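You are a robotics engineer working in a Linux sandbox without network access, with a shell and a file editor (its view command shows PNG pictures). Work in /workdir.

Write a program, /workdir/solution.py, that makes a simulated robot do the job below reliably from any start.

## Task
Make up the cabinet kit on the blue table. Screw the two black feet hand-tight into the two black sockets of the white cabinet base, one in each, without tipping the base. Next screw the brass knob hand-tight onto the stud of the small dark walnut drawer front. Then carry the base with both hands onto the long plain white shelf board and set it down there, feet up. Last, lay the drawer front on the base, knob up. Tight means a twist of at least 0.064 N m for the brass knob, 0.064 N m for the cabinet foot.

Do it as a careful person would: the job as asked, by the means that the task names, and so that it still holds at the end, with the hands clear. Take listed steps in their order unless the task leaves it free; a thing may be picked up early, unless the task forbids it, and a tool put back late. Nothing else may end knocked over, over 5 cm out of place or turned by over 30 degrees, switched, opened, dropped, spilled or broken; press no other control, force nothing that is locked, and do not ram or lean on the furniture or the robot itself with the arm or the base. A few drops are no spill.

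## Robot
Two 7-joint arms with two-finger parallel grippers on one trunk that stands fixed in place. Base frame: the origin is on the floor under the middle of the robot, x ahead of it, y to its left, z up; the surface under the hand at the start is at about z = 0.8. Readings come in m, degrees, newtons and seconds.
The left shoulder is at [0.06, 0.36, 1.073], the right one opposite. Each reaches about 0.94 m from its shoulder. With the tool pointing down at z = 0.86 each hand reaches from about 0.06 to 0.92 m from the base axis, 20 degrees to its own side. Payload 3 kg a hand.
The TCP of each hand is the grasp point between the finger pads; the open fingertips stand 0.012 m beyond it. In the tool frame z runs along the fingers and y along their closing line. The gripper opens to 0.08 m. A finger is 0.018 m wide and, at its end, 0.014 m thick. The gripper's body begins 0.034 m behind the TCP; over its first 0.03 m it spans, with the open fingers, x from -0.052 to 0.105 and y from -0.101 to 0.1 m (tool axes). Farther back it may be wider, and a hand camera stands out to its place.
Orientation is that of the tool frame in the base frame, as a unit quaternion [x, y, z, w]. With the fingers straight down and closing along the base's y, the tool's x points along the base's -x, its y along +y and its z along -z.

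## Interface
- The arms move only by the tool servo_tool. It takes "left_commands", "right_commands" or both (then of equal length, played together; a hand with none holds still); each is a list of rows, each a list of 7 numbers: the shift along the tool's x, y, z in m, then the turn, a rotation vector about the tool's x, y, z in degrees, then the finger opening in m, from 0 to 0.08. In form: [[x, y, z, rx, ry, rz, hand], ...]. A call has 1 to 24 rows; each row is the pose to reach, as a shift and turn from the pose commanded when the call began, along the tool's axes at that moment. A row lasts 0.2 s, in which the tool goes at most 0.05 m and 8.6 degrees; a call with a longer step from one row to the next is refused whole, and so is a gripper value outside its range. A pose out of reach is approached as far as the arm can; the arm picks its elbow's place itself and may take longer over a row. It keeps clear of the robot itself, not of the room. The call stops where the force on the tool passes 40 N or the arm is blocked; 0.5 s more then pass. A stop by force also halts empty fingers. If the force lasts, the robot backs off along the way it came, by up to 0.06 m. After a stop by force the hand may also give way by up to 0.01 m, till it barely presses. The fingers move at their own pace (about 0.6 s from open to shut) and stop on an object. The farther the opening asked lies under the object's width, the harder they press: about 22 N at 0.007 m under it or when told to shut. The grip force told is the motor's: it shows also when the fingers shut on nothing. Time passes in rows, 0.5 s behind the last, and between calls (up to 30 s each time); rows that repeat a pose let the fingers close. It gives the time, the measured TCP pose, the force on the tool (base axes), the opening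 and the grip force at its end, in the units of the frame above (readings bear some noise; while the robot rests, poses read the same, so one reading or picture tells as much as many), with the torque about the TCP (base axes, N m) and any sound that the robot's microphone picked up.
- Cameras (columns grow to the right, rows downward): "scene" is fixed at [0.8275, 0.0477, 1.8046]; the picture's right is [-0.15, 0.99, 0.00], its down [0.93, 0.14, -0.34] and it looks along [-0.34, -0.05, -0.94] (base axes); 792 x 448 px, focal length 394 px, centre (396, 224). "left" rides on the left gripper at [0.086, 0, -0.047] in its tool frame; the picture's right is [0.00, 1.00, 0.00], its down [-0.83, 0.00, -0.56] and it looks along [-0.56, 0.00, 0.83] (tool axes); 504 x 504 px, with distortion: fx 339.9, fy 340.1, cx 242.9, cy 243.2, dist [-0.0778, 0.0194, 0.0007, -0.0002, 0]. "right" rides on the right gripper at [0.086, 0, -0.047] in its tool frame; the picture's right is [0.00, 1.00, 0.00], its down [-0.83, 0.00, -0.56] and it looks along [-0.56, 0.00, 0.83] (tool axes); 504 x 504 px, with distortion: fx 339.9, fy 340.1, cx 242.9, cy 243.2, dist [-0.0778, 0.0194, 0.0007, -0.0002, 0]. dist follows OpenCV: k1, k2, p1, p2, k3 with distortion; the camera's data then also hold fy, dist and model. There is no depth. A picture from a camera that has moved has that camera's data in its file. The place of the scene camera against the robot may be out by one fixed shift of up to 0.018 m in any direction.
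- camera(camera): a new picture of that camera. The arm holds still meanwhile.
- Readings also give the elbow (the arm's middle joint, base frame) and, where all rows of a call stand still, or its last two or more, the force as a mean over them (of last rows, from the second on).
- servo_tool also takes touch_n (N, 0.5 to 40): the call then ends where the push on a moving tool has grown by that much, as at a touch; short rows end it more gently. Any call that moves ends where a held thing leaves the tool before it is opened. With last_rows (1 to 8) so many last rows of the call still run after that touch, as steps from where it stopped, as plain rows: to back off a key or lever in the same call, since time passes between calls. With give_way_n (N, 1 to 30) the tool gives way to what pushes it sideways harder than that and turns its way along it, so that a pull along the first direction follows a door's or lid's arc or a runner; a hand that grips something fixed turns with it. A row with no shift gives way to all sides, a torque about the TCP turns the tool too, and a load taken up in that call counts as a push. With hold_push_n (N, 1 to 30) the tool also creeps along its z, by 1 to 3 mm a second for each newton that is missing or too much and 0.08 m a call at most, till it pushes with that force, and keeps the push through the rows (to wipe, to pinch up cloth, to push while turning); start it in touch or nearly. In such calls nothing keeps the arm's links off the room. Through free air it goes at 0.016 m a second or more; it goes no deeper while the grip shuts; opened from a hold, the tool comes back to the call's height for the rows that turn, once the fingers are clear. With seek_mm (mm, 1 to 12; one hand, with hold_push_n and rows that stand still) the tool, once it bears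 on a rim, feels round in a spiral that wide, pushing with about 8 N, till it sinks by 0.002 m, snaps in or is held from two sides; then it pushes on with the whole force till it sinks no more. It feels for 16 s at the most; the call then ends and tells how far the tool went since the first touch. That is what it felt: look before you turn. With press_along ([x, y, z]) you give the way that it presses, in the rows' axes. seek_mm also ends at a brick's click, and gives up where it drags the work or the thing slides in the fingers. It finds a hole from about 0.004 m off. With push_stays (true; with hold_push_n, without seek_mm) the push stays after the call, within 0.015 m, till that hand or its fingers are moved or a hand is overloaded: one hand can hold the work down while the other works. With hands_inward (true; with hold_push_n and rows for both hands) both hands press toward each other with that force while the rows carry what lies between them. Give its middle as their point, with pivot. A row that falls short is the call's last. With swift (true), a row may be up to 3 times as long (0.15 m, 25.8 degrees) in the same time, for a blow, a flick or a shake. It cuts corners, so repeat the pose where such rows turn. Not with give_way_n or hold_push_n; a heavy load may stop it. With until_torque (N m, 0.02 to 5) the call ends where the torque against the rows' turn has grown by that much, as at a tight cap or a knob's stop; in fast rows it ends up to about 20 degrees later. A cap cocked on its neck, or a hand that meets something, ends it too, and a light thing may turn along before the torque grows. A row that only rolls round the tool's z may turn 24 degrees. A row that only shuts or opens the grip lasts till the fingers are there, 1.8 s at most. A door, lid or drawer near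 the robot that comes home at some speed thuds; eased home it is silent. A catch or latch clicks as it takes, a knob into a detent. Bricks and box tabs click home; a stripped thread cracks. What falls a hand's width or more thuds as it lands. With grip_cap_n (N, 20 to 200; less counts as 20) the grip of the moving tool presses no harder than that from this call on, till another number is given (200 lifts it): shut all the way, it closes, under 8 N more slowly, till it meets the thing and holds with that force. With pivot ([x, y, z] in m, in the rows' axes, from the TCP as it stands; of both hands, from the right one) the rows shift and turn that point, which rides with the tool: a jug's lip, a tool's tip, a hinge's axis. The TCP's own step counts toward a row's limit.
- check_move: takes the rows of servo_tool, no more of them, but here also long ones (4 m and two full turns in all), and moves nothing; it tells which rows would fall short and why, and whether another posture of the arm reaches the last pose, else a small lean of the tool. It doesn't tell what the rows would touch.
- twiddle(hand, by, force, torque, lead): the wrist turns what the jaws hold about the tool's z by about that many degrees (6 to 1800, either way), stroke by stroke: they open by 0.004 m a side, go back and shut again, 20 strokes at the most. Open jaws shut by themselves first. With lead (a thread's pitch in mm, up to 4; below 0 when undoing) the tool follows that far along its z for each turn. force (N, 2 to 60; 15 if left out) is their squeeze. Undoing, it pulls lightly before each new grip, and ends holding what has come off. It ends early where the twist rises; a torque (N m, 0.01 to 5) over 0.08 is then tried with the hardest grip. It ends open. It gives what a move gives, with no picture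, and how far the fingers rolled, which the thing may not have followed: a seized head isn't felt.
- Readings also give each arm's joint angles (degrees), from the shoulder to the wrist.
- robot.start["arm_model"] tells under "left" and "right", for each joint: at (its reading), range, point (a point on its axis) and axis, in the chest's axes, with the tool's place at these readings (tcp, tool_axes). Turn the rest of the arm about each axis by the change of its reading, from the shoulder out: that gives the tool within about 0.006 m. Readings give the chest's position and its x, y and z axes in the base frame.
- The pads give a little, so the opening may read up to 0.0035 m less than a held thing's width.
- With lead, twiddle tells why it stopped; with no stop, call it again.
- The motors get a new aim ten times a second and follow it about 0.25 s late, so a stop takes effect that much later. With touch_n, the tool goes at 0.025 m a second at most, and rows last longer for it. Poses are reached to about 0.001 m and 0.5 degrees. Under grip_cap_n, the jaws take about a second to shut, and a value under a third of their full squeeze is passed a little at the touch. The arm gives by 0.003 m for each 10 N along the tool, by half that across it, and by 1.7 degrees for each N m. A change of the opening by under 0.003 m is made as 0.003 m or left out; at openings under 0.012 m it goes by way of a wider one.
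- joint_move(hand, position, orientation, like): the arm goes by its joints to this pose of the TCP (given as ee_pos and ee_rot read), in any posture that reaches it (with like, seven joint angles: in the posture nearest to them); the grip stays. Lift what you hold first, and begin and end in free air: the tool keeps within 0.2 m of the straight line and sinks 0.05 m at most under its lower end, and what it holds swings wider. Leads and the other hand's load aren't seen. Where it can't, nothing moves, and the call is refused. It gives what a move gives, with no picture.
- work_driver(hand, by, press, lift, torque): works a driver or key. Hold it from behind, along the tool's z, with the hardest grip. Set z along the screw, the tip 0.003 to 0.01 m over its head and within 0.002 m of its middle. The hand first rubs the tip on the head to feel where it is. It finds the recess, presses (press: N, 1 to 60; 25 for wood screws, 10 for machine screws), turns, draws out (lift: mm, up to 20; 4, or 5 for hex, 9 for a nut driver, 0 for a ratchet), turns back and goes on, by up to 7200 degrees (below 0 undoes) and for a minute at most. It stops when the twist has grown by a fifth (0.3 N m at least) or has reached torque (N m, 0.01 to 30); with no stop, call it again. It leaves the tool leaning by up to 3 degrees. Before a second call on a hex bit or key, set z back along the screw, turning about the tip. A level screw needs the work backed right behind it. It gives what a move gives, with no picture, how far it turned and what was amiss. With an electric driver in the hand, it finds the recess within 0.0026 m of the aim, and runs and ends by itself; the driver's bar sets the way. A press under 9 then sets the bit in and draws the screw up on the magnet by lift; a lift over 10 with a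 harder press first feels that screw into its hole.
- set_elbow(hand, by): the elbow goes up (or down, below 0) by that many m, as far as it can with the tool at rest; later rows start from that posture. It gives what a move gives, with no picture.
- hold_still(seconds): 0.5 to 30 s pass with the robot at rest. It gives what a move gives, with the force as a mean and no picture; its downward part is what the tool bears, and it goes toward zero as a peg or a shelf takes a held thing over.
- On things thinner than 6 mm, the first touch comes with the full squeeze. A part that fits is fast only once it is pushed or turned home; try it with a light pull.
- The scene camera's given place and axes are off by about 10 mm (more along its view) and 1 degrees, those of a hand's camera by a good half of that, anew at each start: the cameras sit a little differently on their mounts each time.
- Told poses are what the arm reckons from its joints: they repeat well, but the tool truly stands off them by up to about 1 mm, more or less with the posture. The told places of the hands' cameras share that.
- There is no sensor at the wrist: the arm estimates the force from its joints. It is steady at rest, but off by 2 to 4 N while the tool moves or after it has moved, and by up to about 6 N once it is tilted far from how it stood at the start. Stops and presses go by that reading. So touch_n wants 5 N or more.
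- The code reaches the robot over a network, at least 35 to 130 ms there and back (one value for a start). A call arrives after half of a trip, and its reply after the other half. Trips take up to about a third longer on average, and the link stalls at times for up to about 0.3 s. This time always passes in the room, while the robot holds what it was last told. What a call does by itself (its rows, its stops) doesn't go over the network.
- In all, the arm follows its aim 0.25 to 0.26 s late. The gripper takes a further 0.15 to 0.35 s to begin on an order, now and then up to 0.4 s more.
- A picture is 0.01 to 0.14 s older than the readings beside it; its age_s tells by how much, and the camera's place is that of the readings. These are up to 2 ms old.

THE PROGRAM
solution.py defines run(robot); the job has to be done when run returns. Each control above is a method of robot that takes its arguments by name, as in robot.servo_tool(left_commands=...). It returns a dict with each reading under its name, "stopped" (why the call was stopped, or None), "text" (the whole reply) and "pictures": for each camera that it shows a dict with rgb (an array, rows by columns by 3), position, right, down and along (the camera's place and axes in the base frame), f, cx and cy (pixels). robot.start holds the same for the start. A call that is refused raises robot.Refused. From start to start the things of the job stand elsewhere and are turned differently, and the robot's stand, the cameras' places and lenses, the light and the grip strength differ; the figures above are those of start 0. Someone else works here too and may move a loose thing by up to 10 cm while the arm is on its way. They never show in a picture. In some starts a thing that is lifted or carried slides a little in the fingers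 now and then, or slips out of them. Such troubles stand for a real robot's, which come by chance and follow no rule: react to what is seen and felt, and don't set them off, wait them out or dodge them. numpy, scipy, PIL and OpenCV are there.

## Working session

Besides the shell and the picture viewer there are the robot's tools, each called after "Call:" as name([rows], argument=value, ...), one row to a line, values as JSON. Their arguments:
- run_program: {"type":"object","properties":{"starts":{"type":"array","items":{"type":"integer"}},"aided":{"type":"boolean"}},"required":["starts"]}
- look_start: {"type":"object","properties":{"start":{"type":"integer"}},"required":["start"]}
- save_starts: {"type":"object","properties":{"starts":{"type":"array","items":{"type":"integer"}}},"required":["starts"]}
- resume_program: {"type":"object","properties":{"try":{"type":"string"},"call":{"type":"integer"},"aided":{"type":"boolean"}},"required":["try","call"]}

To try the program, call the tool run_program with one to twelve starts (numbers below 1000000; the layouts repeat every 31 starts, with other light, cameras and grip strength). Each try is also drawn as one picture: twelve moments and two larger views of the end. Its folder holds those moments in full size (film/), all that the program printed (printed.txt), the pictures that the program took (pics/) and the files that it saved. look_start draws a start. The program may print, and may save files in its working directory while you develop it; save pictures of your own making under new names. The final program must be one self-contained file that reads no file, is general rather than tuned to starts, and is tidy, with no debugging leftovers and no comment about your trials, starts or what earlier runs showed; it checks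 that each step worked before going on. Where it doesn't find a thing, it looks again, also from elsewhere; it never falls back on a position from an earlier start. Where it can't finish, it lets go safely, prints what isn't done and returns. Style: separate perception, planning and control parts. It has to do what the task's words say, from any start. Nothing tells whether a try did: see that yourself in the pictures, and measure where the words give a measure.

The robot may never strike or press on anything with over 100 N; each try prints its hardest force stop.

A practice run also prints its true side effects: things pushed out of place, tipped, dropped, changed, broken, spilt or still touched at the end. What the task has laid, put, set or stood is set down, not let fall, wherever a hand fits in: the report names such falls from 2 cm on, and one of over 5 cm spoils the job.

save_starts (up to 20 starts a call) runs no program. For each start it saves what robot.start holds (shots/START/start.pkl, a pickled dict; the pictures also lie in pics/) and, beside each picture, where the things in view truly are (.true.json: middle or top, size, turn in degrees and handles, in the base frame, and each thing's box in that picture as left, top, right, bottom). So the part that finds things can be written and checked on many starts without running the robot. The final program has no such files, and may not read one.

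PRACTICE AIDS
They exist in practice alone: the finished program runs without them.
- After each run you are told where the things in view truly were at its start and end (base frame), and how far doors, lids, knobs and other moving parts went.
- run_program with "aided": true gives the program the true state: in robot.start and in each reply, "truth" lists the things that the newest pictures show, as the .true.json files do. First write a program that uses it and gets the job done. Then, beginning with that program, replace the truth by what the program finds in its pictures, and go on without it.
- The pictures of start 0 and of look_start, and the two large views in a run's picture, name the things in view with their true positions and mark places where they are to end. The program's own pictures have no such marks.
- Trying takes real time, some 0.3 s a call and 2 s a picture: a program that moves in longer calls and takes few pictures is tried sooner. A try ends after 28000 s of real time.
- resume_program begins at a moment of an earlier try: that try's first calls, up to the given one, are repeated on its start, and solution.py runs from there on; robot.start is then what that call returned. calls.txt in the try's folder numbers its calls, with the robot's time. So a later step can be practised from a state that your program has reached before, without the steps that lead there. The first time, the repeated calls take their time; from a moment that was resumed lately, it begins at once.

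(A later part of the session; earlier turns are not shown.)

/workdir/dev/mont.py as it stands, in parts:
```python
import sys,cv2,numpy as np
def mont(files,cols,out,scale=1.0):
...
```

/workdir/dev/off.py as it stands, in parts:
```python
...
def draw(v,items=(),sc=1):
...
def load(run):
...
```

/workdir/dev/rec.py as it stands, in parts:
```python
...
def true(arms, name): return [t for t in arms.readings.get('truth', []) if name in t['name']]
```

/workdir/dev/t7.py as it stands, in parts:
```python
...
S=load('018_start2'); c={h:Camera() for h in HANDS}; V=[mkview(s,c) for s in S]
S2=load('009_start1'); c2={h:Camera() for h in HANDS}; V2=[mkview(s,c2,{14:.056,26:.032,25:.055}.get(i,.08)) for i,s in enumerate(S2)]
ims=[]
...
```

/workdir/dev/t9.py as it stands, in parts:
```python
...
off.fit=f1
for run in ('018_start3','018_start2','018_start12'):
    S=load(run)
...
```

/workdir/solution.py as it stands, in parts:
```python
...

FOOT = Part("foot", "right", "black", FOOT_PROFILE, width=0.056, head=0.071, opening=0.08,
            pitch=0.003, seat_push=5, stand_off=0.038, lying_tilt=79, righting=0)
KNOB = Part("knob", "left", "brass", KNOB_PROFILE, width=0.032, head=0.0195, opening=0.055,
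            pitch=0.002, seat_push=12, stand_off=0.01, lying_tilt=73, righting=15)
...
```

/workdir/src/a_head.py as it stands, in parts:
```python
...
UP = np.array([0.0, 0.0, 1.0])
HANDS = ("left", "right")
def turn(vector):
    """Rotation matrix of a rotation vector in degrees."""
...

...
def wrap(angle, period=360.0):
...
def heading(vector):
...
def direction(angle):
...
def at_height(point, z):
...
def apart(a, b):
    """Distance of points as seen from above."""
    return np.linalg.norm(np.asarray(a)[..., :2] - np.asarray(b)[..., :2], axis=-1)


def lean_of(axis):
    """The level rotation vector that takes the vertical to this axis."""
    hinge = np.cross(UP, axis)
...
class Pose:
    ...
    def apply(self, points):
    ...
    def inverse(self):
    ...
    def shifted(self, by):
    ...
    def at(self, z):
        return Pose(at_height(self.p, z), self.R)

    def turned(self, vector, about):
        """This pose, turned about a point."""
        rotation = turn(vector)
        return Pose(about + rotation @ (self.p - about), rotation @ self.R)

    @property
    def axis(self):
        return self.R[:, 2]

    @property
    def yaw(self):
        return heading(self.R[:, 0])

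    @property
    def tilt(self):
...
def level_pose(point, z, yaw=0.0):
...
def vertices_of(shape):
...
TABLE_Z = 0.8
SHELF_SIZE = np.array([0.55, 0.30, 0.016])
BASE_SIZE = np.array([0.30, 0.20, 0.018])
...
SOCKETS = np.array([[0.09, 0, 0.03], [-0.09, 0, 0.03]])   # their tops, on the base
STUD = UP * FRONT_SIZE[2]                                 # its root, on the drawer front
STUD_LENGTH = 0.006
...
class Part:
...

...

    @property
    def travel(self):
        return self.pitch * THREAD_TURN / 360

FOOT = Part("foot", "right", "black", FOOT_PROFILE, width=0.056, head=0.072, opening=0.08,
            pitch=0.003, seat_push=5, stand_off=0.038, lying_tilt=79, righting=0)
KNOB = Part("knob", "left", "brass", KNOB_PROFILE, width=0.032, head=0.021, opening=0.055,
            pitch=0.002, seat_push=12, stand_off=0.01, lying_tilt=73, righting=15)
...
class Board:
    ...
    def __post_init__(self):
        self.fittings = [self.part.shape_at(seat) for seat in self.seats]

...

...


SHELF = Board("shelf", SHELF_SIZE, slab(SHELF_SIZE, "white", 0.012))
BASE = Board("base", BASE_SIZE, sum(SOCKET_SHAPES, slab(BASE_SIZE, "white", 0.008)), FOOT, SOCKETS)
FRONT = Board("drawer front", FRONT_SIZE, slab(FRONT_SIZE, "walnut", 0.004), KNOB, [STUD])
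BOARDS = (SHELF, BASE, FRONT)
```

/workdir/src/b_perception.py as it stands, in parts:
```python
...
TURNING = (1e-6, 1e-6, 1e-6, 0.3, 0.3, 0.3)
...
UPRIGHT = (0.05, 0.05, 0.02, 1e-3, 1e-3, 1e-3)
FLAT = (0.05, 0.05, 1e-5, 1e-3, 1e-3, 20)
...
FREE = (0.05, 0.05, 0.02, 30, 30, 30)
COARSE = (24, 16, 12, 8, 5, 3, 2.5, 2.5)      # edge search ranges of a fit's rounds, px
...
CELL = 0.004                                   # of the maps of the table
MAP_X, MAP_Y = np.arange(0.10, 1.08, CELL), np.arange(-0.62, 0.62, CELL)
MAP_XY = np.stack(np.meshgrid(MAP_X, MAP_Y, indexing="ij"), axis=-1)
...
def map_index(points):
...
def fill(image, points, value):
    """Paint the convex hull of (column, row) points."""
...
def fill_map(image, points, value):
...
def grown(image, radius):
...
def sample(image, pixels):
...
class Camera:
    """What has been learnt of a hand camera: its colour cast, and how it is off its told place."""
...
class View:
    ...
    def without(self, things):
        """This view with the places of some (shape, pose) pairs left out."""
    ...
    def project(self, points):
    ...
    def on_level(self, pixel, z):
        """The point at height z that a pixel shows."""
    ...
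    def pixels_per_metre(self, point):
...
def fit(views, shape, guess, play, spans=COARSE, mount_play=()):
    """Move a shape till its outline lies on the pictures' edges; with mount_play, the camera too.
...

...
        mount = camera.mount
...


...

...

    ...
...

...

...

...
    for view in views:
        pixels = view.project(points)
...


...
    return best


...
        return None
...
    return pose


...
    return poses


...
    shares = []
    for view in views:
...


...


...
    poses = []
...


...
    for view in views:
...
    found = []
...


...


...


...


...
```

```bash
cd /workdir && cat >> src/b_perception.py <<'E'


def aim_cameras(views, shape, pose):
    """Find the turn of each camera's mount from how one board looks from different sides."""
    for camera in {view.camera for view in views if view.camera.placed and not view.camera.aimed}:
        mount = camera.mount
        own = [view for view in views if view.camera is camera]
        camera.aimed = fit(own, shape, pose, FLAT, COARSE, TURNING)[1] > 0.6
        if not camera.aimed:
            camera.mount = mount


def best_fit(views, shape, guesses, play, spans=COARSE):
    return max((fit(views, shape, guess, play, spans) for guess in guesses), key=lambda f: f[1])


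@dataclass
class Scene:
    """Where the things were last seen, and which seats have their part screwed in."""
    poses: dict = field(default_factory=dict)
    fitted: dict = field(default_factory=lambda: {board: [] for board in BOARDS})
    loose: dict = field(default_factory=lambda: {FOOT: [], KNOB: []})
    clutter: np.ndarray = field(default_factory=lambda: np.zeros(MAP_XY.shape[:2], np.uint8))

    def shape(self, board):
        return sum((board.fittings[seat] for seat in self.fitted[board]), board.bare)

    def free_seats(self, board):
        return [seat for seat in range(len(board.seats)) if seat not in self.fitted[board]]

    def seat(self, board, seat):
        return self.poses[board] @ Pose(board.seats[seat])

    def things(self, *but):
        """The (shape, pose) pairs of the kit, but for those with the poses given."""
        things = [(self.shape(board), pose) for board, pose in self.poses.items()]
        things += [(part.shape, pose) for part, poses in self.loose.items() for pose in poses]
        return [(shape, pose) for shape, pose in things if pose not in but]

    def relief(self, *but, under=np.inf):
        """A map of heights. With under, only what begins below that height counts."""
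        heights = (TABLE_Z + CLUTTER_HEIGHT * self.clutter).astype(np.float32)
        solids = [pose.apply(piece.vertices) for shape, pose in self.things(*but) for piece in shape]
        for solid in sorted(solids, key=lambda points: points[:, 2].max()):
            if solid[:, 2].min() < under:
                fill_map(heights, solid, float(solid[:, 2].max()))
        return heights

    def support(self, points, boards=BOARDS):
        """The height of the table, or of the board that lies there."""
        heights = np.full(np.shape(points)[:-1], TABLE_Z)
        for board in boards:
            pose = self.poses[board]
            over = board.inset(pose, points) > 0
            heights = np.maximum(heights, over * (pose.p[2] + board.size[2]))
        return heights

    def lies_on(self, board, lower):
        pose, under = self.poses[board], self.poses[lower]
        return (pose.tilt < 3 and abs(pose.p[2] - under.p[2] - lower.size[2]) < 0.006
                and lower.inset(under, board.rim(pose)).min() > -0.004)


def colour_map(views, colour, z):
    """For each cell at height z: in how many views it has that colour, and in how many it is seen."""
    points = np.dstack([MAP_XY, np.full(MAP_XY.shape[:2], z)])
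    votes = seen = 0
    for view in views:
        pixels = view.project(points)
        votes = votes + sample(view.masks[colour] * view.clear, pixels)
        seen = seen + sample(view.clear, pixels)
    return votes, seen


def match_board(views, board, z):
    """The level pose at which a board's plan best matches the map of its colour."""
    votes, seen = colour_map(views, board.bare[0].colour, z + board.size[2])
    evidence = (2 * votes - seen) / np.maximum(seen, 1)
    half = int(np.linalg.norm(board.size) / 2 / CELL) + 6
    best, best_merit = None, -np.inf
    for yaw in range(0, 180, 3):
        face, holes = np.zeros((2, 2 * half + 1, 2 * half + 1), np.float32)
        for piece in board.bare:
            plan = (piece.vertices @ turn(UP * yaw).T)[:, 1::-1] / CELL + half
            fill(face if piece is board.bare[0] else holes, plan, 1)
        zones = ((1, face - holes), (-0.5, grown(face, 4) - face), (-0.5, holes))
        kernel = sum(weight * zone / max(zone.sum(), 1) for weight, zone in zones)
        merit = cv2.filter2D(evidence, -1, kernel, borderType=cv2.BORDER_CONSTANT)
        if merit.max() > best_merit:
            best, best_merit = level_pose(MAP_XY.reshape(-1, 2)[merit.argmax()], z, yaw), merit.max()
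    return best


def find_board(views, scene, board):
    """A board on the table or on the boards found before it, level or not; None if it isn't seen."""
    lower, shape = BOARDS[:BOARDS.index(board)], scene.shape(board)
    guess = match_board(views, board, TABLE_Z)
    z = float(scene.support(guess.p, lower))
    if z > TABLE_Z:
        guess = match_board(views, board, z)
    pose, score = fit(views, shape, guess, FLAT)
    if scene.support(board.rim(guess), lower).max() > TABLE_Z or score < 0.5:
        askew, askew_score = fit(views, shape, pose, FREE)
        if askew_score > score + 0.1 and (askew.tilt > 2.5 or abs(askew.p[2] - z) > 0.007):
            pose, score = askew, askew_score
    if score < 0.25:
        return None
    if board in scene.poses and abs(wrap(pose.yaw - scene.poses[board].yaw)) > 90:
        return pose @ Pose(np.zeros(3), turn(UP * 180))
    return pose


def resting_poses(part, point, z):
    """A part standing, then lying in all directions, with its middle over a point."""
    vertices, poses = vertices_of(part.shape), []
    for lean in [np.zeros(3)] + [part.lying_tilt * direction(way) for way in range(0, 360, 15)]:
        rotation = turn(lean)
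        origin = point - rotation[:, 2] * 0.75 * part.head
        poses.append(Pose(at_height(origin, z - (vertices @ rotation[2]).min()), rotation))
    return poses


def overlap(silhouette, region, clear):
    return np.sum(silhouette * region * clear) / max(np.sum(np.maximum(silhouette, region) * clear), 1)


def likeness(views, part, pose):
    """How well the part's colour fills its silhouette and no more, over the views that show it."""
    shares = []
    for view in views:
        silhouette = view.silhouette(part.shape, pose)
        if sample(view.clear, view.project(pose.apply(vertices_of(part.shape)))).mean() > 0.7:
            around = grown(silhouette, 0.25 * part.width * view.pixels_per_metre(pose.p))
            shares.append(overlap(silhouette, view.masks[part.colour] * around, view.clear))
    return sum(shares) / (len(shares) + 0.2)


def part_blobs(view, scene, part):
    """Yield the patches of a picture that have the part's colour and size, each with its place."""
    mask = (view.masks[part.colour] * view.clear).astype(np.uint8)
    mask = cv2.morphologyEx(mask, cv2.MORPH_OPEN, np.ones((5, 5), np.uint8))
    count, labels, stats, centroids = cv2.connectedComponentsWithStats(mask)
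    for label in range(1, count):
        point = view.on_level(centroids[label], TABLE_Z + part.width / 2)
        size = np.sqrt(stats[label, cv2.CC_STAT_AREA]) / view.pixels_per_metre(point)
        on_map = MAP_X[0] < point[0] < MAP_X[-1] and MAP_Y[0] < point[1] < MAP_Y[-1]
        if on_map and 0.55 < size / part.width < 2.0:
            yield labels == label, centroids[label], float(scene.support(point))


def guess_part(view, part, blob, centroid, z):
    """The standing pose and the best lying pose that would explain a patch."""
    poses = []
    for pose in resting_poses(part, np.zeros(3), z):
        middle = pose.apply(UP * 0.75 * part.head)
        poses.append(pose.shifted(view.on_level(centroid, middle[2]) - middle))
    return poses[0], max(poses[1:], key=lambda pose: overlap(
        view.silhouette(part.shape, pose), blob, view.clear))


def find_parts(views, scene, part, count):
    """Up to count loose parts, standing or lying."""
    alike = [([piece for piece in scene.shape(board) if piece.colour == part.colour], pose)
             for board, pose in scene.poses.items()]
    views, candidates = [view.without(alike) for view in views], []
    for view in views:
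        for blob in part_blobs(view, scene, part):
            for guess, play in zip(guess_part(view, part, *blob), (UPRIGHT, FREE)):
                pose, _ = fit(views, part.shape, guess, play, COARSE[1:])
                if abs(pose.apply(vertices_of(part.shape))[:, 2].min() - blob[2]) < 0.022:
                    candidates.append((likeness(views, part, pose) + 0.03 * (play is UPRIGHT), pose))
    found = []
    for merit, pose in sorted(candidates, key=lambda candidate: -candidate[0]):
        distinct = all(apart(part.head_of(pose), part.head_of(other)) > 0.7 * part.width
                       for other in found)
        if merit > 0.62 and distinct:
            found.append(pose if pose.tilt > 12 else settled(scene, pose))
    return found[:count]


def settled(scene, pose):
    """A standing part, put exactly on what it stands on."""
    z = float(scene.support(pose.p))
    return level_pose(pose.p, z if pose.p[2] < z + 0.007 else pose.p[2])


def find_clutter(views, scene):
    """The cells that no view shows as bare table, and that are no part of the kit."""
    kit = grown((Scene(scene.poses, scene.fitted, scene.loose).relief() > TABLE_Z + 0.001)
                .astype(np.uint8), 3)
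    votes, _ = colour_map(views, "table", TABLE_Z)
    _, seen = colour_map([view.without(scene.things()) for view in views], "table", TABLE_Z)
    shaded = (seen < 0.5) & (grown(kit, 0.05 / CELL) > 0)
    clutter = ((votes < 0.5) & (kit == 0) & ~shaded).astype(np.uint8)
    return cv2.morphologyEx(clutter, cv2.MORPH_OPEN, np.ones((4, 4), np.uint8))


def read_scene(views, scene):
    """Bring the scene up to date from views of the whole table; returns what wasn't found."""
    for board in BOARDS:
        pose = find_board(views, scene, board)
        if pose is None:
            return [board]
        scene.poses[board] = pose
    missing = []
    for board in (BASE, FRONT):
        count = len(scene.free_seats(board))
        scene.loose[board.part] = find_parts(views, scene, board.part, count) if count else []
        if len(scene.loose[board.part]) < count:
            missing.append(board.part)
    scene.clutter = find_clutter(views, scene)
    return missing


def find_stud(view, front):
    """The root of the stud, from its bright end; failing that, the middle of the drawer front."""
    tip = front.apply(STUD + UP * STUD_LENGTH)
    scale, expected = view.pixels_per_metre(tip), view.project(tip)
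    rows, columns = np.indices(view.clear.shape)
    near = np.hypot(columns - expected[0], rows - expected[1]) < 0.005 * scale
    shine = cv2.GaussianBlur(view.rgb[..., 2], (0, 0), 1)[near]
    if len(shine) == 0 or shine.max() < np.median(shine) + 25:
        return front.apply(STUD)
    weights = np.maximum(shine - (shine.max() + np.median(shine)) / 2, 0)
    pixel = [np.average(axis[near], weights=weights) for axis in (columns, rows)]
    return view.on_level(pixel, tip[2]) - UP * STUD_LENGTH
E
python3 - <<'E'
s=open('/workdir/src/a_head.py').read()
s=s.replace('''    @property
    def travel(self):''','''    def head_of(self, pose):
        return pose.apply(UP * self.head)

    @property
    def travel(self):''')
s=s.replace('''for seat in self.seats]

''','''for seat in self.seats]

    def rim(self, pose):
        return pose.apply(self.bare[0].points)

    def inset(self, pose, points):
        """How far points lie inside the board's outline, as seen from above."""
        local = (np.asarray(points) - pose.p) @ turn(UP * pose.yaw)
        return np.min(self.size[:2] / 2 - np.abs(local[..., :2]), axis=-1)

''')
s=s.replace("head=0.0195","head=0.021").replace("head=0.071","head=0.072")
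open('/workdir/src/a_head.py','w').write(s)
s=open('/workdir/src/b_perception.py').read()
s=s.replace('axis=-1)\n\n\ndef map_index','axis=-1)\nCLUTTER_HEIGHT = 0.055                         # taken for all that is neither table nor kit\n\n\ndef map_index')
s=s.replace('''def aim_cameras(views, shape, pose):
    """Find the turn of each camera's mount from how one board looks from different sides."""''','''def aim_cameras(views):
    """Find the turn of each camera's mount from how the bare base looks from different sides."""''')
s=s.replace("camera.aimed = fit(own, shape, pose, FLAT, COARSE, TURNING)[1] > 0.6","guess = match_board(views, BASE, TABLE_Z)\n        camera.aimed = fit(own, BASE.bare, guess, FLAT, COARSE, TURNING)[1] > 0.6")
s=s.replace('''wasn't found."""
''','''wasn't found."""
    if not scene.fitted[BASE]:
        aim_cameras(views)
''')
open('/workdir/src/b_perception.py','w').write(s)
E
cd dev; cat >> off.py <<'E'
def relief_im(sc,extra=()):
    r=sc.relief(); im=cv2.applyColorMap(((r-0.8)/0.125*255).clip(0,255).astype(np.uint8),cv2.COLORMAP_VIRIDIS); im=cv2.resize(im,None,fx=2,fy=2,interpolation=cv2.INTER_NEAREST)
    for pts,col in extra:
        for p in np.reshape(pts,(-1,3)): cv2.circle(im,(int((p[1]-MAP_Y[0])/CELL*2+1),int((p[0]-MAP_X[0])/CELL*2+1)),1,col,-1)
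    return im
def report(sc,S):
    T={}
    for s in S:
        for t in s['truth']: T[(t['name'],tuple(t['centre']))]=t
    out=[]
    for b,p in sc.poses.items():
        t=[t for t in T.values() if b.name in t['name']]
        out.append(f"{b.name} {((p.p[:2]-t[-1]['centre'][:2])*1000).round(1)} {wrap(p.yaw-t[-1]['yaw'],180):.1f} z{p.p[2]:.3f}" if t else f"{b.name} {p.p} {p.yaw:.1f} tilt {p.tilt:.1f}")
    for part,ps in sc.loose.items():
        for p in ps:
            c=p.apply(UP*part.profile[-1][1]/2); ts=[t for t in T.values() if part.name in t['name']]
            out.append(f"{part.name} {((c-min(ts,key=lambda t:apart(t['centre'],c))['centre'])*1000).round(1) if ts else c} tilt {p.tilt:.0f}")
    print(' | '.join(out))
E
cat > t10.py <<'E'
from off import *
ims=[]
for run,idx in (('018_start3',range(6)),('018_start2',range(6)),('018_start12',range(6)),('009_start1',[0,1,2,3,6,10])):
    S=load(run); S=[S[i] for i in idx]; c={h:Camera() for h in HANDS}; t=time.time(); V=[view(s,c) for s in S]; t1=time.time()
    sc=Scene(); print(run,[m.name for m in read_scene(V,sc)],round(t1-t,1),round(time.time()-t1,1),[round(likeness(V,part,p),2) for part in sc.loose for p in sc.loose[part]],[round(fit(V,b.bare,p,FLAT)[1],2) for b,p in sc.poses.items()]); report(sc,S)
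    if run=='018_start3': ims+=[draw(v,sc.things()) for v in V]
    if run in ('018_start3','018_start2'): ims.append(cv2.resize(relief_im(sc),None,fx=.81,fy=.81))
mont(ims,4,'m.png',0.8)
E
rm m.png; python3 t10.py
```

```text
018_start3 [] 1.2 3.6 [np.float32(0.83), np.float32(0.81), np.float32(0.77)] [0.98, 0.93, 0.96]
shelf [ 1.2 -0.9] -0.1 z0.800 | base [ 0.6 -1.6] -0.3 z0.800 | drawer front [0.2 1.8] 0.1 z0.800 | foot [ 0.3 -0.7  0.3] tilt 0 | foot [ 0.  -0.7  0.3] tilt 0 | knob [2.  1.3 1.5] tilt 0
018_start2 [] 1.2 2.8 [np.float32(0.84), np.float32(0.81), np.float32(0.84)] [1.0, 0.98, 1.0]
shelf [0.9 0.8] 0.3 z0.800 | base [0.8 1.2] -0.4 z0.800 | drawer front [-0.6  0.8] 0.3 z0.800 | foot [0.4 0.4 0.3] tilt 0 | foot [0.3 0.5 0.3] tilt 0 | knob [0.2 0.9 1.5] tilt 0
018_start12 [] 1.2 3.0 [np.float32(0.84), np.float32(0.81), np.float32(0.79)] [1.0, 0.92, 0.99]
shelf [-0.6 -0.2] 0.1 z0.800 | base [-0.9  0.4] -0.3 z0.800 | drawer front [-0.8 -0.6] -0.4 z0.800 | foot [0.  0.8 0.3] tilt 0 | foot [0.4 1.  0.3] tilt 0 | knob [-0.8 -0.6  1.5] tilt 0
009_start1 [] 1.2 2.6 [np.float32(0.81), np.float32(0.73), np.float32(0.8)] [1.0, 0.92, 1.0]
shelf [-0.2 -0.1] -0.2 z0.800 | base [ 1.4 -0.3] -0.1 z0.800 | drawer front [ 1.5 -0.2] -0.3 z0.800 | foot [ 0.9 -0.1  0.3] tilt 0 | foot [ 2.3 -0.4  0.3] tilt 0 | knob [ 1.6 -0.   1.5] tilt 0
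```

View /workdir/dev/m.png

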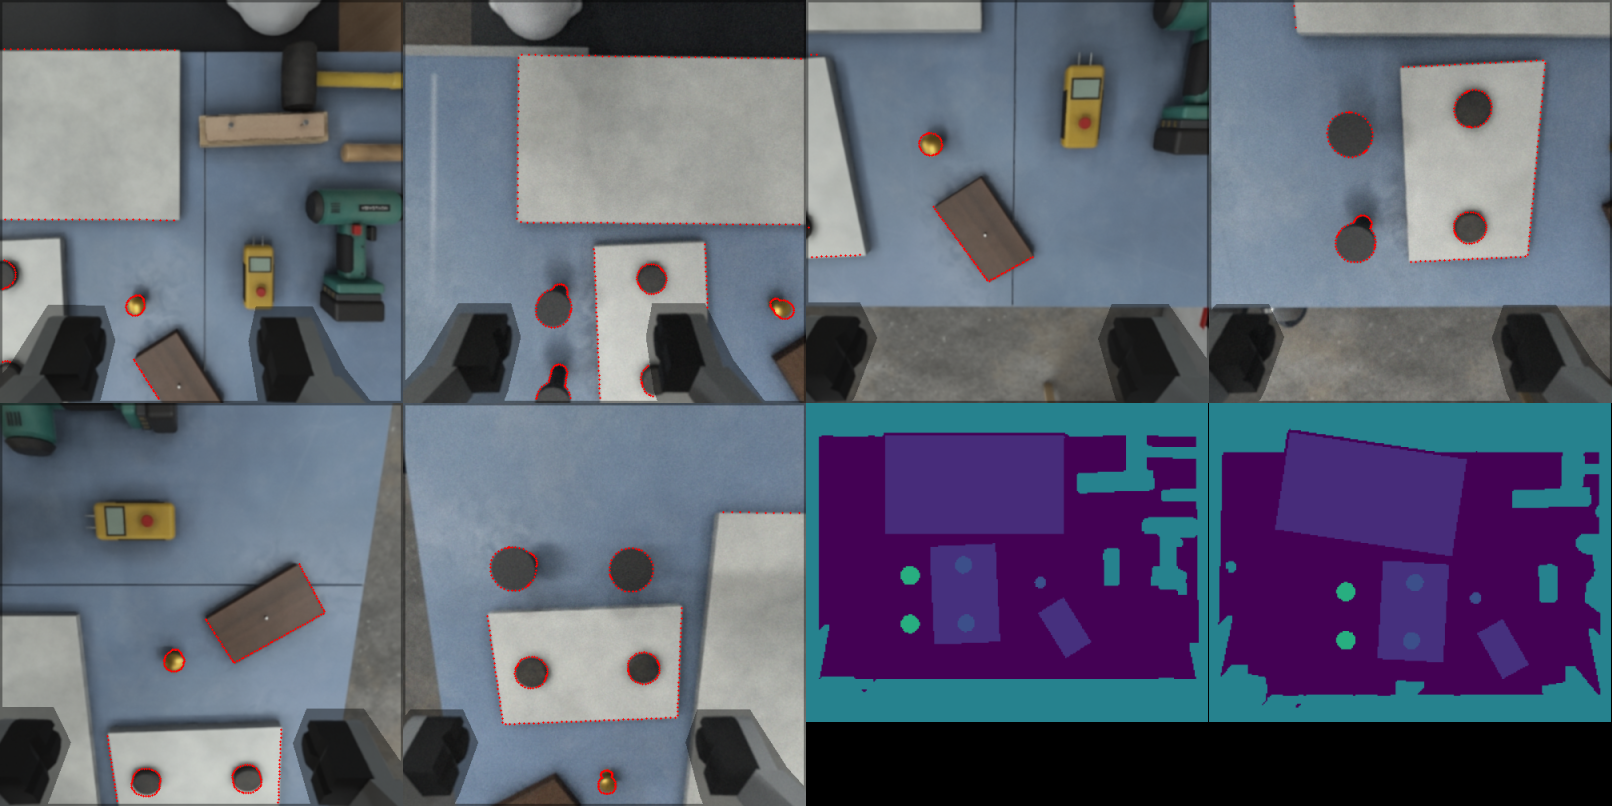

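```bash
cd /workdir && cat > src/c_planning.py <<'E'


# =============================================================================
# Planning
# =============================================================================

OPEN = 0.08
DOWN = np.diag([-1.0, 1.0, -1.0])
SIDE = {"left": 1, "right": -1}
SHOULDERS = {hand: np.array([0.06, 0.36 * SIDE[hand], 1.073]) for hand in HANDS}
ROLL_LOW, ROLL_HIGH = -142, 150     # the used range of the wrist, about its middle
FINGERTIP = 0.012                   # beyond the tool point
CARRY_GAP = 0.011                   # under whatever is carried

SPAN = 45                           # boards are moved by at most so many cells each way
SHIFTS = np.dstack([*np.mgrid[-SPAN:SPAN + 1, -SPAN:SPAN + 1], np.zeros([2 * SPAN + 1] * 2)]) * CELL


# --- The arm and the hand ----------------------------------------------------

def tool_pose(point, yaw, lean=(0, 0, 0)):
    """The fingers point down but for the lean; at yaw 0 the camera looks ahead."""
    return Pose(np.array(point, float), turn(lean) @ turn(UP * yaw) @ DOWN)


def wrist_of(points, axis):
    return np.asarray(points) - 0.207 * axis


def middle_yaw(hand, point):
    """The yaw at which the last joint is in the middle of its range."""
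    return heading(point - SHOULDERS[hand]) - 45 * SIDE[hand]


def roll_of(hand, tool):
    yaw = heading(-turn(-lean_of(-tool.axis)) @ tool.R[:, 0])
    return wrap(yaw - middle_yaw(hand, wrist_of(tool.p, tool.axis)))


def state_of(hand, tool, joint_roll=0.0):
    """Place, yaw and lean in one row; the yaw on the winding nearest to the last joint's roll."""
    roll = joint_roll + wrap(roll_of(hand, tool) - joint_roll)
    yaw = middle_yaw(hand, wrist_of(tool.p, tool.axis)) + roll
    return np.hstack([tool.p, yaw, lean_of(-tool.axis)])


def pose_of(state):
    return tool_pose(state[:3], state[3], state[4:])


def states_between(first, last, shift, angle):
    """Even steps of at most this shift and angle, without the first state."""
    change = last - first
    steps = max(np.linalg.norm(change[:3]) / shift,
                (abs(change[3]) + np.linalg.norm(change[4:])) / angle)
    return np.linspace(first, last, int(steps) + 2)[1:]


def spare_reach(hand, points, axis=-UP):
    """How far tool points lie inside the arm's reach, between folded and stretched."""
    wrist = wrist_of(points, axis) - SHOULDERS[hand]
    along = np.sum(wrist * axis, axis=-1)
    across = np.sqrt(np.sum(wrist ** 2, axis=-1) - along ** 2)
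    span = np.hypot(across - 0.088, along)
    return np.minimum(0.705 - span, span - 0.24)


def reaches(hand, tool):
    return spare_reach(hand, tool.p, tool.axis) > 0 and ROLL_LOW < roll_of(hand, tool) < ROLL_HIGH


def fingertips(opening):
    ys = [side * (opening / 2 + y) for side in (-1, 1) for y in (0, 0.014)]
    return np.array(list(product((-0.009, 0.009), ys, [FINGERTIP])))


def hand_points(opening):
    """Points on the underside of the hand, in the tool frame."""
    fingers = product((-0.011, 0.011), (-opening / 2 - 0.026, opening / 2 + 0.026), [-0.025])
    body = product((-0.028, 0.028), np.linspace(-0.102, 0.102, 13), (-0.034, -0.1))
    camera = product(np.linspace(0.04, 0.105, 5), (-0.016, 0.016), [-0.03])
    box = product([-0.052], (-0.016, 0.016), (-0.04, -0.08))
    return np.array([*fingertips(opening), *fingers, *body, *camera, *box])


def clears(heights, points):
    return bool(np.all(points[:, 2] > heights[map_index(points)]))


class Surroundings:
    """A map of heights with its things widened by a few margins."""

    def __init__(self, heights):
        self.widened = [grown(heights, cells) for cells in (1, 3, 5)]

    def freedom(self, points):
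        """How many of the margins the points keep: 0 if they would touch something."""
        return sum(clears(heights, points) for heights in self.widened)


def shortfall(value, wanted):
    return np.maximum(wanted - value, 0)


def cheapest(options):
    """The plan of the (cost, plan) pair that costs least; None if there is none."""
    return min(options, key=lambda option: option[0], default=(None, None))[1]


# --- Looking -----------------------------------------------------------------

def stations(places):
    """Pairs of tool poses, from the left hand's (x, y, z, yaw, pitch) and its mirror image."""
    return [{hand: tool_pose((x, side * y - 0.02, z), side * yaw, pitch * direction(side * yaw + 90))
             for hand, side in SIDE.items()} for x, y, z, yaw, pitch in places]


SURVEY = stations([(0.5, 0.22, 1.22, 0, 34), (0.67, 0.22, 1.16, 0, 18), (0.68, 0.26, 1.15, -90, 20)])
SECOND_SURVEY = stations([(0.74, 0.2, 1.08, -50, 5), (0.62, 0.4, 1.15, 10, 10),
                          (0.48, 0.22, 1.12, -100, 10)])
PARKED, = stations([(0.5, 0.42, 1.08, 0, 0)])


# --- Taking, carrying and setting down with one hand --------------------------

APPROACH = 0.055        # the hand stops this far short of a grasp, to look


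def head_grasps(hand, part, pose):
    """Tool poses that hold a part's head along its axis, those with the longest stroke first."""
    head = part.head_of(pose)
    return [tool_pose(head, middle_yaw(hand, head) + roll, lean_of(pose.axis))
            for roll in range(ROLL_HIGH - 5, ROLL_LOW, -10)]


def grasp_freedom(around, hand, part, grasp):
    if not (reaches(hand, grasp) and reaches(hand, grasp.shifted(-APPROACH * grasp.axis))):
        return 0
    return around.freedom(grasp.apply(hand_points(part.opening)))


def plan_grasp(scene, part, pose):
    """How the part's own hand takes it from straight above; None if it can't."""
    if pose.tilt > 1:
        return None
    around = Surroundings(scene.relief(pose))
    options = [(-grasp_freedom(around, part.hand, part, grasp), grasp)
               for grasp in head_grasps(part.hand, part, pose)]
    return cheapest(option for option in options if option[0] < 0)


def leaning_grasps(part, pose):
    """Tool poses that close across a level diameter of the head, leaning about that diameter."""
    yaws = range(0, 360, 20) if pose.tilt < 1 else heading(pose.axis) + np.array([0, 180])
    for yaw, lean in product(yaws, range(-50, 51, 5)):
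        grasp = tool_pose(part.head_of(pose), yaw, lean * direction(yaw + 90))
        floor = pose.apply(vertices_of(part.shape))[:, 2].min() + 0.004
        yield grasp.shifted(UP * shortfall(grasp.apply(fingertips(0))[:, 2].min(), floor))


def free_spots(scene, part, pose):
    """Places on the bare table where a part is easily taken again, the best first."""
    spots = MAP_XY[::6, ::6].reshape(-1, 2)
    spots = np.column_stack([spots, np.full(len(spots), TABLE_Z)])
    room = room_map(scene.relief(pose))[map_index(spots)]
    reach = spare_reach(part.hand, spots + UP * part.head)
    cost = apart(spots, pose.p) + 3 * shortfall(room, 0.09) + 3 * shortfall(reach, 0.07)
    return [spots[k] for k in np.argsort(cost) if room[k] > 0.04 and reach[k] > 0.03][:12]


def plan_standing_up(scene, part, pose):
    """How to stand a part that lies or is out of reach on a free spot: (hand, grasp, release)."""
    around, options = Surroundings(scene.relief(pose)), []
    left_over = lean_of(pose.axis) * min(part.righting / max(pose.tilt, 1e-6), 1)
    righted = turn(left_over - lean_of(pose.axis)) @ pose.R
    lift = -(vertices_of(part.shape) @ righted[2]).min()
    grasps = [(hand, grasp, freedom) for hand, grasp in product(HANDS, leaning_grasps(part, pose))
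              if (freedom := grasp_freedom(around, hand, part, grasp))]
    for spot in free_spots(scene, part, pose):
        for (hand, grasp, freedom), spin in product(grasps, range(-180, 180, 20)):
            release = Pose(spot + UP * lift, turn(UP * spin) @ righted) @ pose.inverse() @ grasp
            leans = [180 - grasp.tilt, 180 - release.tilt]
            if leans[1] < 60 and (later := grasp_freedom(around, hand, part, release)):
                rolls = np.array([roll_of(hand, grasp), roll_of(hand, release)])
                cost = (max(leans) - 8 * (freedom + later) + 0.08 * np.ptp(rolls)
                        + shortfall(115, np.abs(rolls)).sum() + 10 * (hand != part.hand))
                options.append((cost, (hand, grasp, release)))
        if options:
            return cheapest(options)
    return None


def plan_route(heights, hand, start, goal, load, facing=0.0):
    """Tool poses from over start to over goal that keep a load just clear of all that it passes.

    load holds the points of the hand and of what it carries, in the tool frame. The route is
    straight or bends once, on a circle round the goal; one of the bends tried lies toward facing.
    """
    heights, options = grown(heights, 2), []
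    first, last = state_of(hand, start), state_of(hand, goal)
    bends = [np.hstack([goal.p + radius * direction(facing + angle), end[3:]]) for radius, angle, end
             in product((0.08, 0.15, 0.22, 0.3), range(0, 360, 20), (first, last))]
    for bend in [(first + last) / 2] + bends:
        states = np.vstack([first, states_between(first, bend, 0.014, 7),
                            states_between(bend, last, 0.014, 7)])
        rotations = turn(states[:, 4:]) @ turn(states[:, 3:4] * UP) @ DOWN
        points = states[:, None, :3] + load @ rotations.transpose(0, 2, 1)
        states[:, 2] += (heights[map_index(points)] - points[..., 2]).max(axis=1) + CARRY_GAP
        states[:, 2] = ndimage.maximum_filter1d(states[:, 2], 5)
        reach = spare_reach(hand, states[:, :3], rotations[:, :, 2])
        cost = states[:, 2].max() + 0.0004 * len(states) + shortfall(reach, 0).sum()
        options.append((cost, states))
    return [pose_of(state) for state in cheapest(options)]


def load_of(shape, held, opening):
    return np.vstack([hand_points(opening)] + [held.apply(piece.points[::3]) for piece in shape])


def plan_laying(scene, held=None):
    """How to lay the drawer front between the feet, across their line: (hand, grasp, release).

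    With held, a hand and the front's pose in it, only the release is chosen.
    """
    front, base = scene.poses[FRONT], scene.poses[BASE]
    around, options = Surroundings(scene.relief(front)), []
    knob = scene.seat(FRONT, 0)
    grasps = ([(held[0], front @ held[1].inverse())] if held else
              [(hand, grasp) for hand in HANDS for grasp in head_grasps(hand, KNOB, knob)])
    for (hand, grasp), across in product(grasps, (-90, 90)):
        release = base @ Pose(UP * BASE_SIZE[2], turn(UP * across)) @ front.inverse() @ grasp
        freedom = 1 if held else grasp_freedom(around, hand, KNOB, grasp)
        if freedom and reaches(hand, release):
            past_feet = abs(abs(wrap(release.yaw - base.yaw, 180)) - 40)
            rolling = abs(roll_of(hand, release) - roll_of(hand, grasp))
            cramped = shortfall(spare_reach(hand, release.p), 0.04)
            if past_feet < 12:
                options.append((past_feet - 8 * freedom + 0.03 * rolling + 300 * cramped,
                                (hand, grasp, release)))
    return cheapest(options)


# --- Carrying the base with both hands ----------------------------------------

CORNER_ANGLE = 55       # between the base's length and the way that a hand faces its corner
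CORNER_HEIGHT = 0.017   # of the tool points over the base's underside
CORNER_PLAY = 0.008     # between fingers and base while the hands come down
DIAGONALS = (1, -1)


def corner_grips(base, diagonal, play=CORNER_PLAY):
    """The tool poses in which the open fingers straddle two opposite corners of the base."""
    outward = direction(CORNER_ANGLE)
    corner = BASE_SIZE / 2 - OPEN / 2 * outward[[1, 0, 2]] + 0.009 * outward + play
    corner = at_height(corner, CORNER_HEIGHT) * [1, diagonal, 1]
    grip = tool_pose(corner, 180 + diagonal * CORNER_ANGLE)
    grips = [base @ grip, base @ grip.turned(UP * 180, np.zeros(3))]
    return dict(zip(HANDS, sorted(grips, key=lambda tool: -tool.p[1])))


def plan_shelf_place(shelf, diagonal):
    """Where on the shelf both arms can best put the base: (spare reach, level pose)."""
    options = []
    lengthwise = level_pose(shelf.p, shelf.p[2] + SHELF_SIZE[2], shelf.yaw)
    for along, across, spin in product(np.arange(-0.1, 0.101, 0.01), np.arange(-0.04, 0.041, 0.01),
                                       (-8, 0, 8)):
        place = lengthwise @ Pose(np.array([along, across, 0]), turn(UP * spin))
        if SHELF.inset(shelf, BASE.rim(place)).min() > 0.009:
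            reach = min(spare_reach(hand, tool.p) for hand, tool in corner_grips(place, diagonal).items())
            cost = 8 * shortfall(reach, 0.04) + abs(along) + 3 * abs(across) + 0.01 * abs(spin)
            options.append((cost, (reach, place)))
    return cheapest(options)


def corner_slack(room, base, diagonal, shifts):
    """How much reach and finger room a corner grip has to spare, with the base shifted."""
    slacks = []
    for hand, tool in corner_grips(base, diagonal).items():
        tips = tool.apply(fingertips(OPEN)) + shifts[..., None, :]
        slacks += [spare_reach(hand, tool.p + shifts), 2 * (room[map_index(tips)].min(axis=-1) - CELL)]
    return np.min(slacks, axis=0)


def plan_carry(scene):
    """Which corners to take the base by, and where to put it: (diagonal, pose)."""
    base, options = scene.poses[BASE], []
    room = room_around(scene, BASE)
    for diagonal in DIAGONALS:
        reach, place = plan_shelf_place(scene.poses[SHELF], diagonal)
        slack = corner_slack(room, base, diagonal, np.zeros(3))
        cost = 20 * shortfall(min(slack, reach), 0) + shortfall(slack, 0.02) + shortfall(reach, 0.04)
        options.append((cost + 0.05 * apart(place.p, scene.poses[SHELF].p), (diagonal, place)))
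    return cheapest(options)


# --- Bringing a board to where it can be worked on -----------------------------

WANTED_SLACK = 0.03


def room_map(heights, floor=TABLE_Z):
    """Each cell's distance from what stands higher than the floor; negative inside it."""
    taken = heights > floor + 0.005
    return CELL * (ndimage.distance_transform_edt(~taken) - ndimage.distance_transform_edt(taken))


def room_around(scene, board):
    """The room map for a board; loose parts that rest on it go with it."""
    pose = scene.poses[board]
    riders = [loose for poses in scene.loose.values() for loose in poses
              if board.inset(pose, loose.p) > 0]
    return room_map(scene.relief(pose, *riders, under=pose.p[2] + 0.04), pose.p[2])


def room_by_shift(room, points):
    """The least room at a set of points, for each of the SHIFTS."""
    padded, size = np.pad(room, SPAN), 2 * SPAN + 1
    return np.min([padded[i:i + size, j:j + size] for i, j in zip(*map_index(points))], axis=0)


def slack_by_shift(scene, board, pose, room):
    """For each of the SHIFTS, the margin by which the work still due on a board can be done there."""
    slacks = []
    if scene.free_seats(board):
        part = board.part
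        heads = [pose.apply(board.seats[seat] + UP * part.head) + SHIFTS
                 for seat in scene.free_seats(board)]
        slacks.append(np.max([spare_reach(part.hand, head) for head in heads], axis=0) - 0.012)
        if board is FRONT:
            slacks += [apart(heads[0], foot) - 0.148 for foot in scene.poses[BASE].apply(SOCKETS)]
    if board is BASE and scene.fitted[BASE]:
        slacks.append(np.max([corner_slack(room, pose, diagonal, SHIFTS) for diagonal in DIAGONALS
                              if abs(wrap(pose.yaw - scene.poses[SHELF].yaw, 180)) < 45]
                             + [np.full(SHIFTS.shape[:2], -0.1)], axis=0))
    return np.min(slacks, axis=0)


def is_workable(scene, board):
    return slack_by_shift(scene, board, scene.poses[board], room_around(scene, board))[SPAN, SPAN] > 0


def end_cost(scene, board, pose, room):
    slack = slack_by_shift(scene, board, pose, room)
    return (2000 * shortfall(slack, 0.008) + 200 * shortfall(slack, WANTED_SLACK)
            + 100 * shortfall(room_by_shift(room, board.rim(pose)), 0.035))


def plan_drag(scene, board):
    """The straight shift that best brings a board to where it is workable: (cost, shift)."""
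    pose, room = scene.poses[board], room_around(scene, board)
    rim_room = room_by_shift(room, board.rim(pose))
    cost = end_cost(scene, board, pose, room) + 20 * np.linalg.norm(SHIFTS, axis=-1)
    for share in np.linspace(0.05, 1, 20):
        on_the_way = sample(rim_room, SPAN + share * SHIFTS[..., 1::-1] / CELL)
        cost += (shortfall(on_the_way, min(rim_room[SPAN, SPAN], 0.016)) / 0.008) ** 2
    return cost.min(), SHIFTS.reshape(-1, 3)[cost.argmin()]


def plan_press(scene, board, shift):
    """How shut fingertips bear on a board to drag it by a shift: (hand, tool pose)."""
    pose, options = scene.poses[board], []
    around, way = Surroundings(scene.relief()), direction(heading(shift))
    middle = pose.apply(UP * board.size[2])
    spots = [middle + ahead * way for ahead in (0.025, 0.05, 0.08)]
    for hand, spot, lean, roll in product(HANDS, spots, (12, 20, 28, 36), (0, 90, -90)):
        outward = heading(spot - SHOULDERS[hand])
        tool = tool_pose(np.zeros(3), outward + roll, lean * direction(outward - 90))
        tips = tool.apply(fingertips(0))
        tool = tool.shifted(spot - tips[tips[:, 2] < tips[:, 2].min() + 1e-4].mean(axis=0))
        points = tool.apply(hand_points(0)) + UP * 0.002
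        freedom = around.freedom(points)
        if (freedom and board.inset(pose, spot) > 0.015
                and reaches(hand, tool) and reaches(hand, tool.shifted(shift))):
            cramped = shortfall(spare_reach(hand, tool.p, tool.axis), 0.03)
            options.append((lean - 5 * freedom + 500 * cramped + 0.1 * abs(roll), (hand, tool)))
    return cheapest(options)


def plan_swing(scene, seat):
    """How to swing the base to where it is workable by a fitted foot: (cost, poses of the base).

    Every step turns the base clockwise and shifts it by one cell at most, so that the twist on
    the foot always tightens it.
    """
    start, room = scene.poses[BASE], room_around(scene, BASE)
    costs = np.full(SHIFTS.shape[:2], 1e9)
    costs[SPAN, SPAN] = 0
    moves = np.array(list(product((0, -1, 1), repeat=2)))
    layers, options = [], []
    for angle in range(3, 200, 3):
        pose = start.turned(-UP * angle, start.p)
        arrivals = np.array([np.roll(costs, move, (0, 1)) + 0.03 * np.abs(move).sum() for move in moves])
        reach = spare_reach(FOOT.hand, pose.apply(SOCKETS[seat] + UP * FOOT.head) + SHIFTS)
        costs = (arrivals.min(axis=0) + 0.05 + (shortfall(reach, 0.01) / 0.004) ** 2
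                 + (shortfall(room_by_shift(room, BASE.rim(pose)), 0.02) / 0.012) ** 2)
        costs[[0, -1]] = costs[:, [0, -1]] = 1e9
        layers.append((pose, arrivals.argmin(axis=0)))
        askew = abs(wrap(pose.yaw - scene.poses[SHELF].yaw, 180))
        if askew < 38:
            total = costs + end_cost(scene, BASE, pose, room) + 0.04 * askew
            options.append((total.min(), len(layers), np.unravel_index(total.argmin(), total.shape)))
    cost, count, cell = min(options)
    poses = []
    for pose, came_by in reversed(layers[:count]):
        poses.insert(0, pose.shifted(SHIFTS[cell]))
        cell = tuple(cell - moves[came_by[cell]])
    return cost, poses
E
cd dev; cat > lay.py <<'E'
from off import *
import json
def layout(n):
    T={}
    for f in glob.glob(f'/workdir/shots/{n}/pics/*.true.json'):
        d=json.load(open(f)); d=d if isinstance(d,list) else [v for v in d.values() if isinstance(v,list)][0]
        for t in d:
            c=t.get('centre',t.get('middle'))
            if c and 'size' in t: T[(t['name'],tuple(c))]=dict(t,centre=c)
    g=lambda nm:[level_pose(t['centre'],0.8,t['yaw']) for t in T.values() if nm in t['name']]
    sc=Scene()
    off=(g('knob')[0].p-[0.65,0.2,0.8]) if g('knob') else (g('moisture')[0].p-[0.591,0.415,0.8])
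    for b in BOARDS: sc.poses[b]=g(b.name)[0]
    sc.loose={FOOT:[Pose(np.array([x,-0.2,0.8])+off) for x in (0.63,0.78)],KNOB:[Pose(np.array([0.65,0.2,0.8])+off)]}
    for c,s in (((0.591,0.415),(0.12,0.06)),((0.56,0.6),(0.24,0.2)),((0.34,0.42),(0.045,0.22)),((1.15,0),(0.4,2)),((0.0,0),(0.4,2))):
        fill_map(sc.clutter,np.array([[c[0]+a*s[0]/2,c[1]+b*s[1]/2,0] for a in (-1,1) for b in (-1,1)])+off,1)
    return sc
E
cat > t11.py <<'E'
from lay import *
ims=[]
for n in range(31):
    try: sc=layout(n)
    except IndexError: print(n,'incomplete'); continue
    t=time.time(); o=[n,'W' if is_workable(sc,BASE) else 'drag!',[plan_grasp(sc,FOOT,p) is not None for p in sc.loose[FOOT]]]
    seat=max((0,1),key=lambda k:spare_reach('right',sc.seat(BASE,k).p)); sc.fitted[BASE]=[seat]; feet=sc.loose[FOOT]; R=[]
    for keep in feet:
        sc.loose[FOOT]=[keep]; c,P=plan_swing(sc,seat); room=room_around(sc,BASE); R.append((c,P,keep,min(room[map_index(BASE.rim(p))].min() for p in P)))
    o+=[[(round(float(r[0]),1),round(float(r[3])*1000)) for r in R]]; c,P,keep,_=min(R,key=lambda r:r[0]); sc.loose[FOOT]=[keep]; b0=sc.poses[BASE]; sc.poses[BASE]=P[-1]
    o+=['turn',3*len(P),(P[-1].p-b0.p)[:2],is_workable(sc,BASE),plan_grasp(sc,FOOT,keep) is not None]
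    sc.loose[FOOT]=[]; sc.fitted[BASE]=[0,1]
    if not is_workable(sc,FRONT):
        c,sh=plan_drag(sc,FRONT); pr=plan_press(sc,FRONT,sh); sc.poses[FRONT]=sc.poses[FRONT].shifted(sh); o+=['drag',round(c,1),sh[:2],pr and (pr[0],round(180-pr[1].tilt),round(roll_of(*pr))),is_workable(sc,FRONT)]
    o+=['knob',plan_grasp(sc,KNOB,sc.loose[KNOB][0]) is not None]; sc.loose[KNOB]=[]; sc.fitted[FRONT]=[0]
    d,pl=plan_carry(sc); o+=[is_workable(sc,BASE),d,(pl.p-sc.poses[SHELF].p)[:2].round(2),round(plan_shelf_place(sc.poses[SHELF],d)[0],3)]
    sc.poses[BASE]=pl; L=plan_laying(sc)
    if L:
        h,g,r=L; f=sc.poses[FRONT]; rt=plan_route(sc.relief(f),h,g,r,load_of(FRONT.bare,g.inverse()@f,0.032),pl.yaw+90); o+=[h,len(rt),round(max(p.p[2] for p in rt),3)]
    else: o+=['NOLAY']
    print(*o,round(time.time()-t,1))
E
python3 t11.py | sed 's/True/T/g; s/False/F/g'
```

```text
0 W [T, T] [(1.8, 20), (1.7, 20)] turn 87 [0. 0.] T T knob T T 1 [ 0.   -0.01] 0.041 left 45 0.905 1.0
1 W [T, T] [(2.6, 20), (2.1, 20)] turn 96 [-0.056 -0.008] T T knob T T 1 [-0.01 -0.05] 0.041 left 46 0.905 1.0
2 W [T, T] [(3.9, 14), (2.3, 18)] turn 96 [-0.044 -0.024] T T drag 1.0 [-0.052  0.   ] ('left', 12, 45) T knob T T 1 [ 0. -0.] 0.075 left 46 0.901 1.0
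3 W [T, T] [(2.3, 20), (2.2, 20)] turn 90 [-0.008  0.028] T T knob T T 1 [ 0. -0.] 0.058 left 39 0.901 1.0
4 W [T, T] [(1.4, 20), (1.6, 20)] turn 69 [-0.028  0.004] T T knob T T 1 [ 0.   -0.03] 0.041 left 42 0.905 1.0
5 W [T, T] [(2.1, 18), (2.1, 17)] turn 96 [-0.032 -0.004] T T drag 1.4 [-0.064  0.024] ('left', 12, 45) T knob T T 1 [ 0. -0.] 0.094 left 46 0.905 1.0
6 W [T, T] [(2.5, 20), (2.2, 20)] turn 99 [-0.032  0.016] T T drag 1.3 [-0.06   0.024] ('left', 12, 45) T knob T T 1 [ 0. -0.] 0.086 left 38 0.905 1.0
7 W [T, T] [(1.7, 20), (1.7, 20)] turn 90 [-0.012  0.   ] T T knob T T 1 [ 0.   -0.03] 0.041 left 43 0.905 1.0
8 W [T, T] [(1.8, 20), (1.7, 20)] turn 90 [-0.016  0.   ] T T knob T T 1 [ 0. -0.] 0.058 left 37 0.901 1.0
9 W [T, T] [(2.0, 20), (1.9, 20)] turn 90 [-0.036 -0.004] T T knob T T 1 [ 0.01 -0.1 ] 0.043 left 46 0.901 1.0
10 W [T, T] [(1.7, 20), (1.7, 20)] turn 90 [-0.012  0.   ] T T knob T T 1 [ 0.   -0.03] 0.041 left 43 0.901 1.0
11 W [T, T] [(2.0, 20), (1.9, 20)] turn 93 [-0.04  -0.008] T T drag 0.7 [-0.036  0.004] ('left', 12, 45) T knob T T 1 [ 0. -0.] 0.089 left 45 0.905 1.0
12 W [T, T] [(2.6, 20), (2.5, 20)] turn 108 [-0.036 -0.032] T T drag 0.9 [-0.028  0.036] ('left', 12, 45) T knob T T 1 [ 0. -0.] 0.047 left 39 0.901 1.0
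13 W [T, T] [(2.0, 18), (2.0, 20)] turn 84 [-0.012 -0.008] T T knob T T 1 [-0.   -0.05] 0.044 left 43 0.905 1.0
14 W [T, T] [(2.4, 20), (2.0, 20)] turn 90 [-0.052 -0.016] T T knob T T 1 [ 0.   -0.04] 0.04 left 41 0.905 1.0
15 W [T, T] [(1.9, 18), (1.9, 17)] turn 90 [-0.012  0.   ] T T knob T T 1 [ 0. -0.] 0.082 left 42 0.905 1.0
16 W [T, T] [(2.4, 18), (2.1, 20)] turn 99 [-0.04  -0.008] T T knob T T 1 [ 0. -0.] 0.073 left 43 0.905 1.0
17 W [T, T] [(1.8, 20), (1.7, 20)] turn 90 [-0.016  0.   ] T T knob T T 1 [ 0. -0.] 0.058 left 37 0.901 1.0
18 W [T, T] [(3.6, 16), (2.2, 20)] turn 93 [-0.052 -0.02 ] T T knob T T 1 [ 0. -0.] 0.047 left 37 0.901 0.9
19 W [T, T] [(1.8, 20), (1.7, 20)] turn 90 [-0.008  0.   ] T T knob T T -1 [0.   0.08] 0.041 left 37 0.901 0.9
20 W [T, T] [(3.3, 20), (2.3, 20)] turn 93 [-0.056 -0.024] T T knob T T 1 [ 0. -0.] 0.047 left 37 0.901 0.9
21 W [T, T] [(2.4, 18), (2.3, 20)] turn 90 [-0.052  0.036] T T knob T T 1 [ 0. -0.] 0.047 left 38 0.901 1.0
22 W [T, T] [(2.0, 18), (1.9, 18)] turn 84 [-0.036 -0.012] T T knob T T 1 [ 0. -0.] 0.047 left 38 0.901 0.9
23 W [T, T] [(2.0, 20), (1.9, 20)] turn 90 [-0.044 -0.008] T T knob T T 1 [ 0. -0.] 0.047 left 39 0.905 0.9
24 W [T, T] [(2.1, 20), (2.0, 18)] turn 84 [-0.052  0.016] T T knob T T 1 [ 0. -0.] 0.047 left 41 0.905 0.9
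25 W [T, T] [(2.3, 20), (1.8, 20)] turn 81 [-0.052 -0.008] T T knob T T 1 [ 0. -0.] 0.054 left 40 0.901 0.9
26 W [T, T] [(2.4, 20), (2.0, 20)] turn 90 [-0.052 -0.016] T T drag 1.1 [-0.056  0.   ] ('left', 12, 45) T knob T T 1 [ 0.   -0.04] 0.04 left 39 0.905 1.0
27 W [T, T] [(2.4, 20), (2.0, 20)] turn 90 [-0.052 -0.016] T T knob T T 1 [ 0.   -0.04] 0.04 left 43 0.905 0.9
28 W [T, T] [(1.9, 20), (1.8, 20)] turn 81 [-0.004 -0.008] T T knob T T -1 [0.   0.08] 0.041 left 38 0.905 0.9
29 W [T, T] [(2.2, 20), (2.2, 18)] turn 84 [-0.032  0.04 ] T T knob T T 1 [ 0. -0.] 0.058 left 41 0.901 1.0
30 W [T, T] [(2.5, 18), (1.8, 20)] turn 81 [-0.036 -0.008] T T knob T T -1 [0.03 0.1 ] 0.003 left 41 0.905 0.9
```

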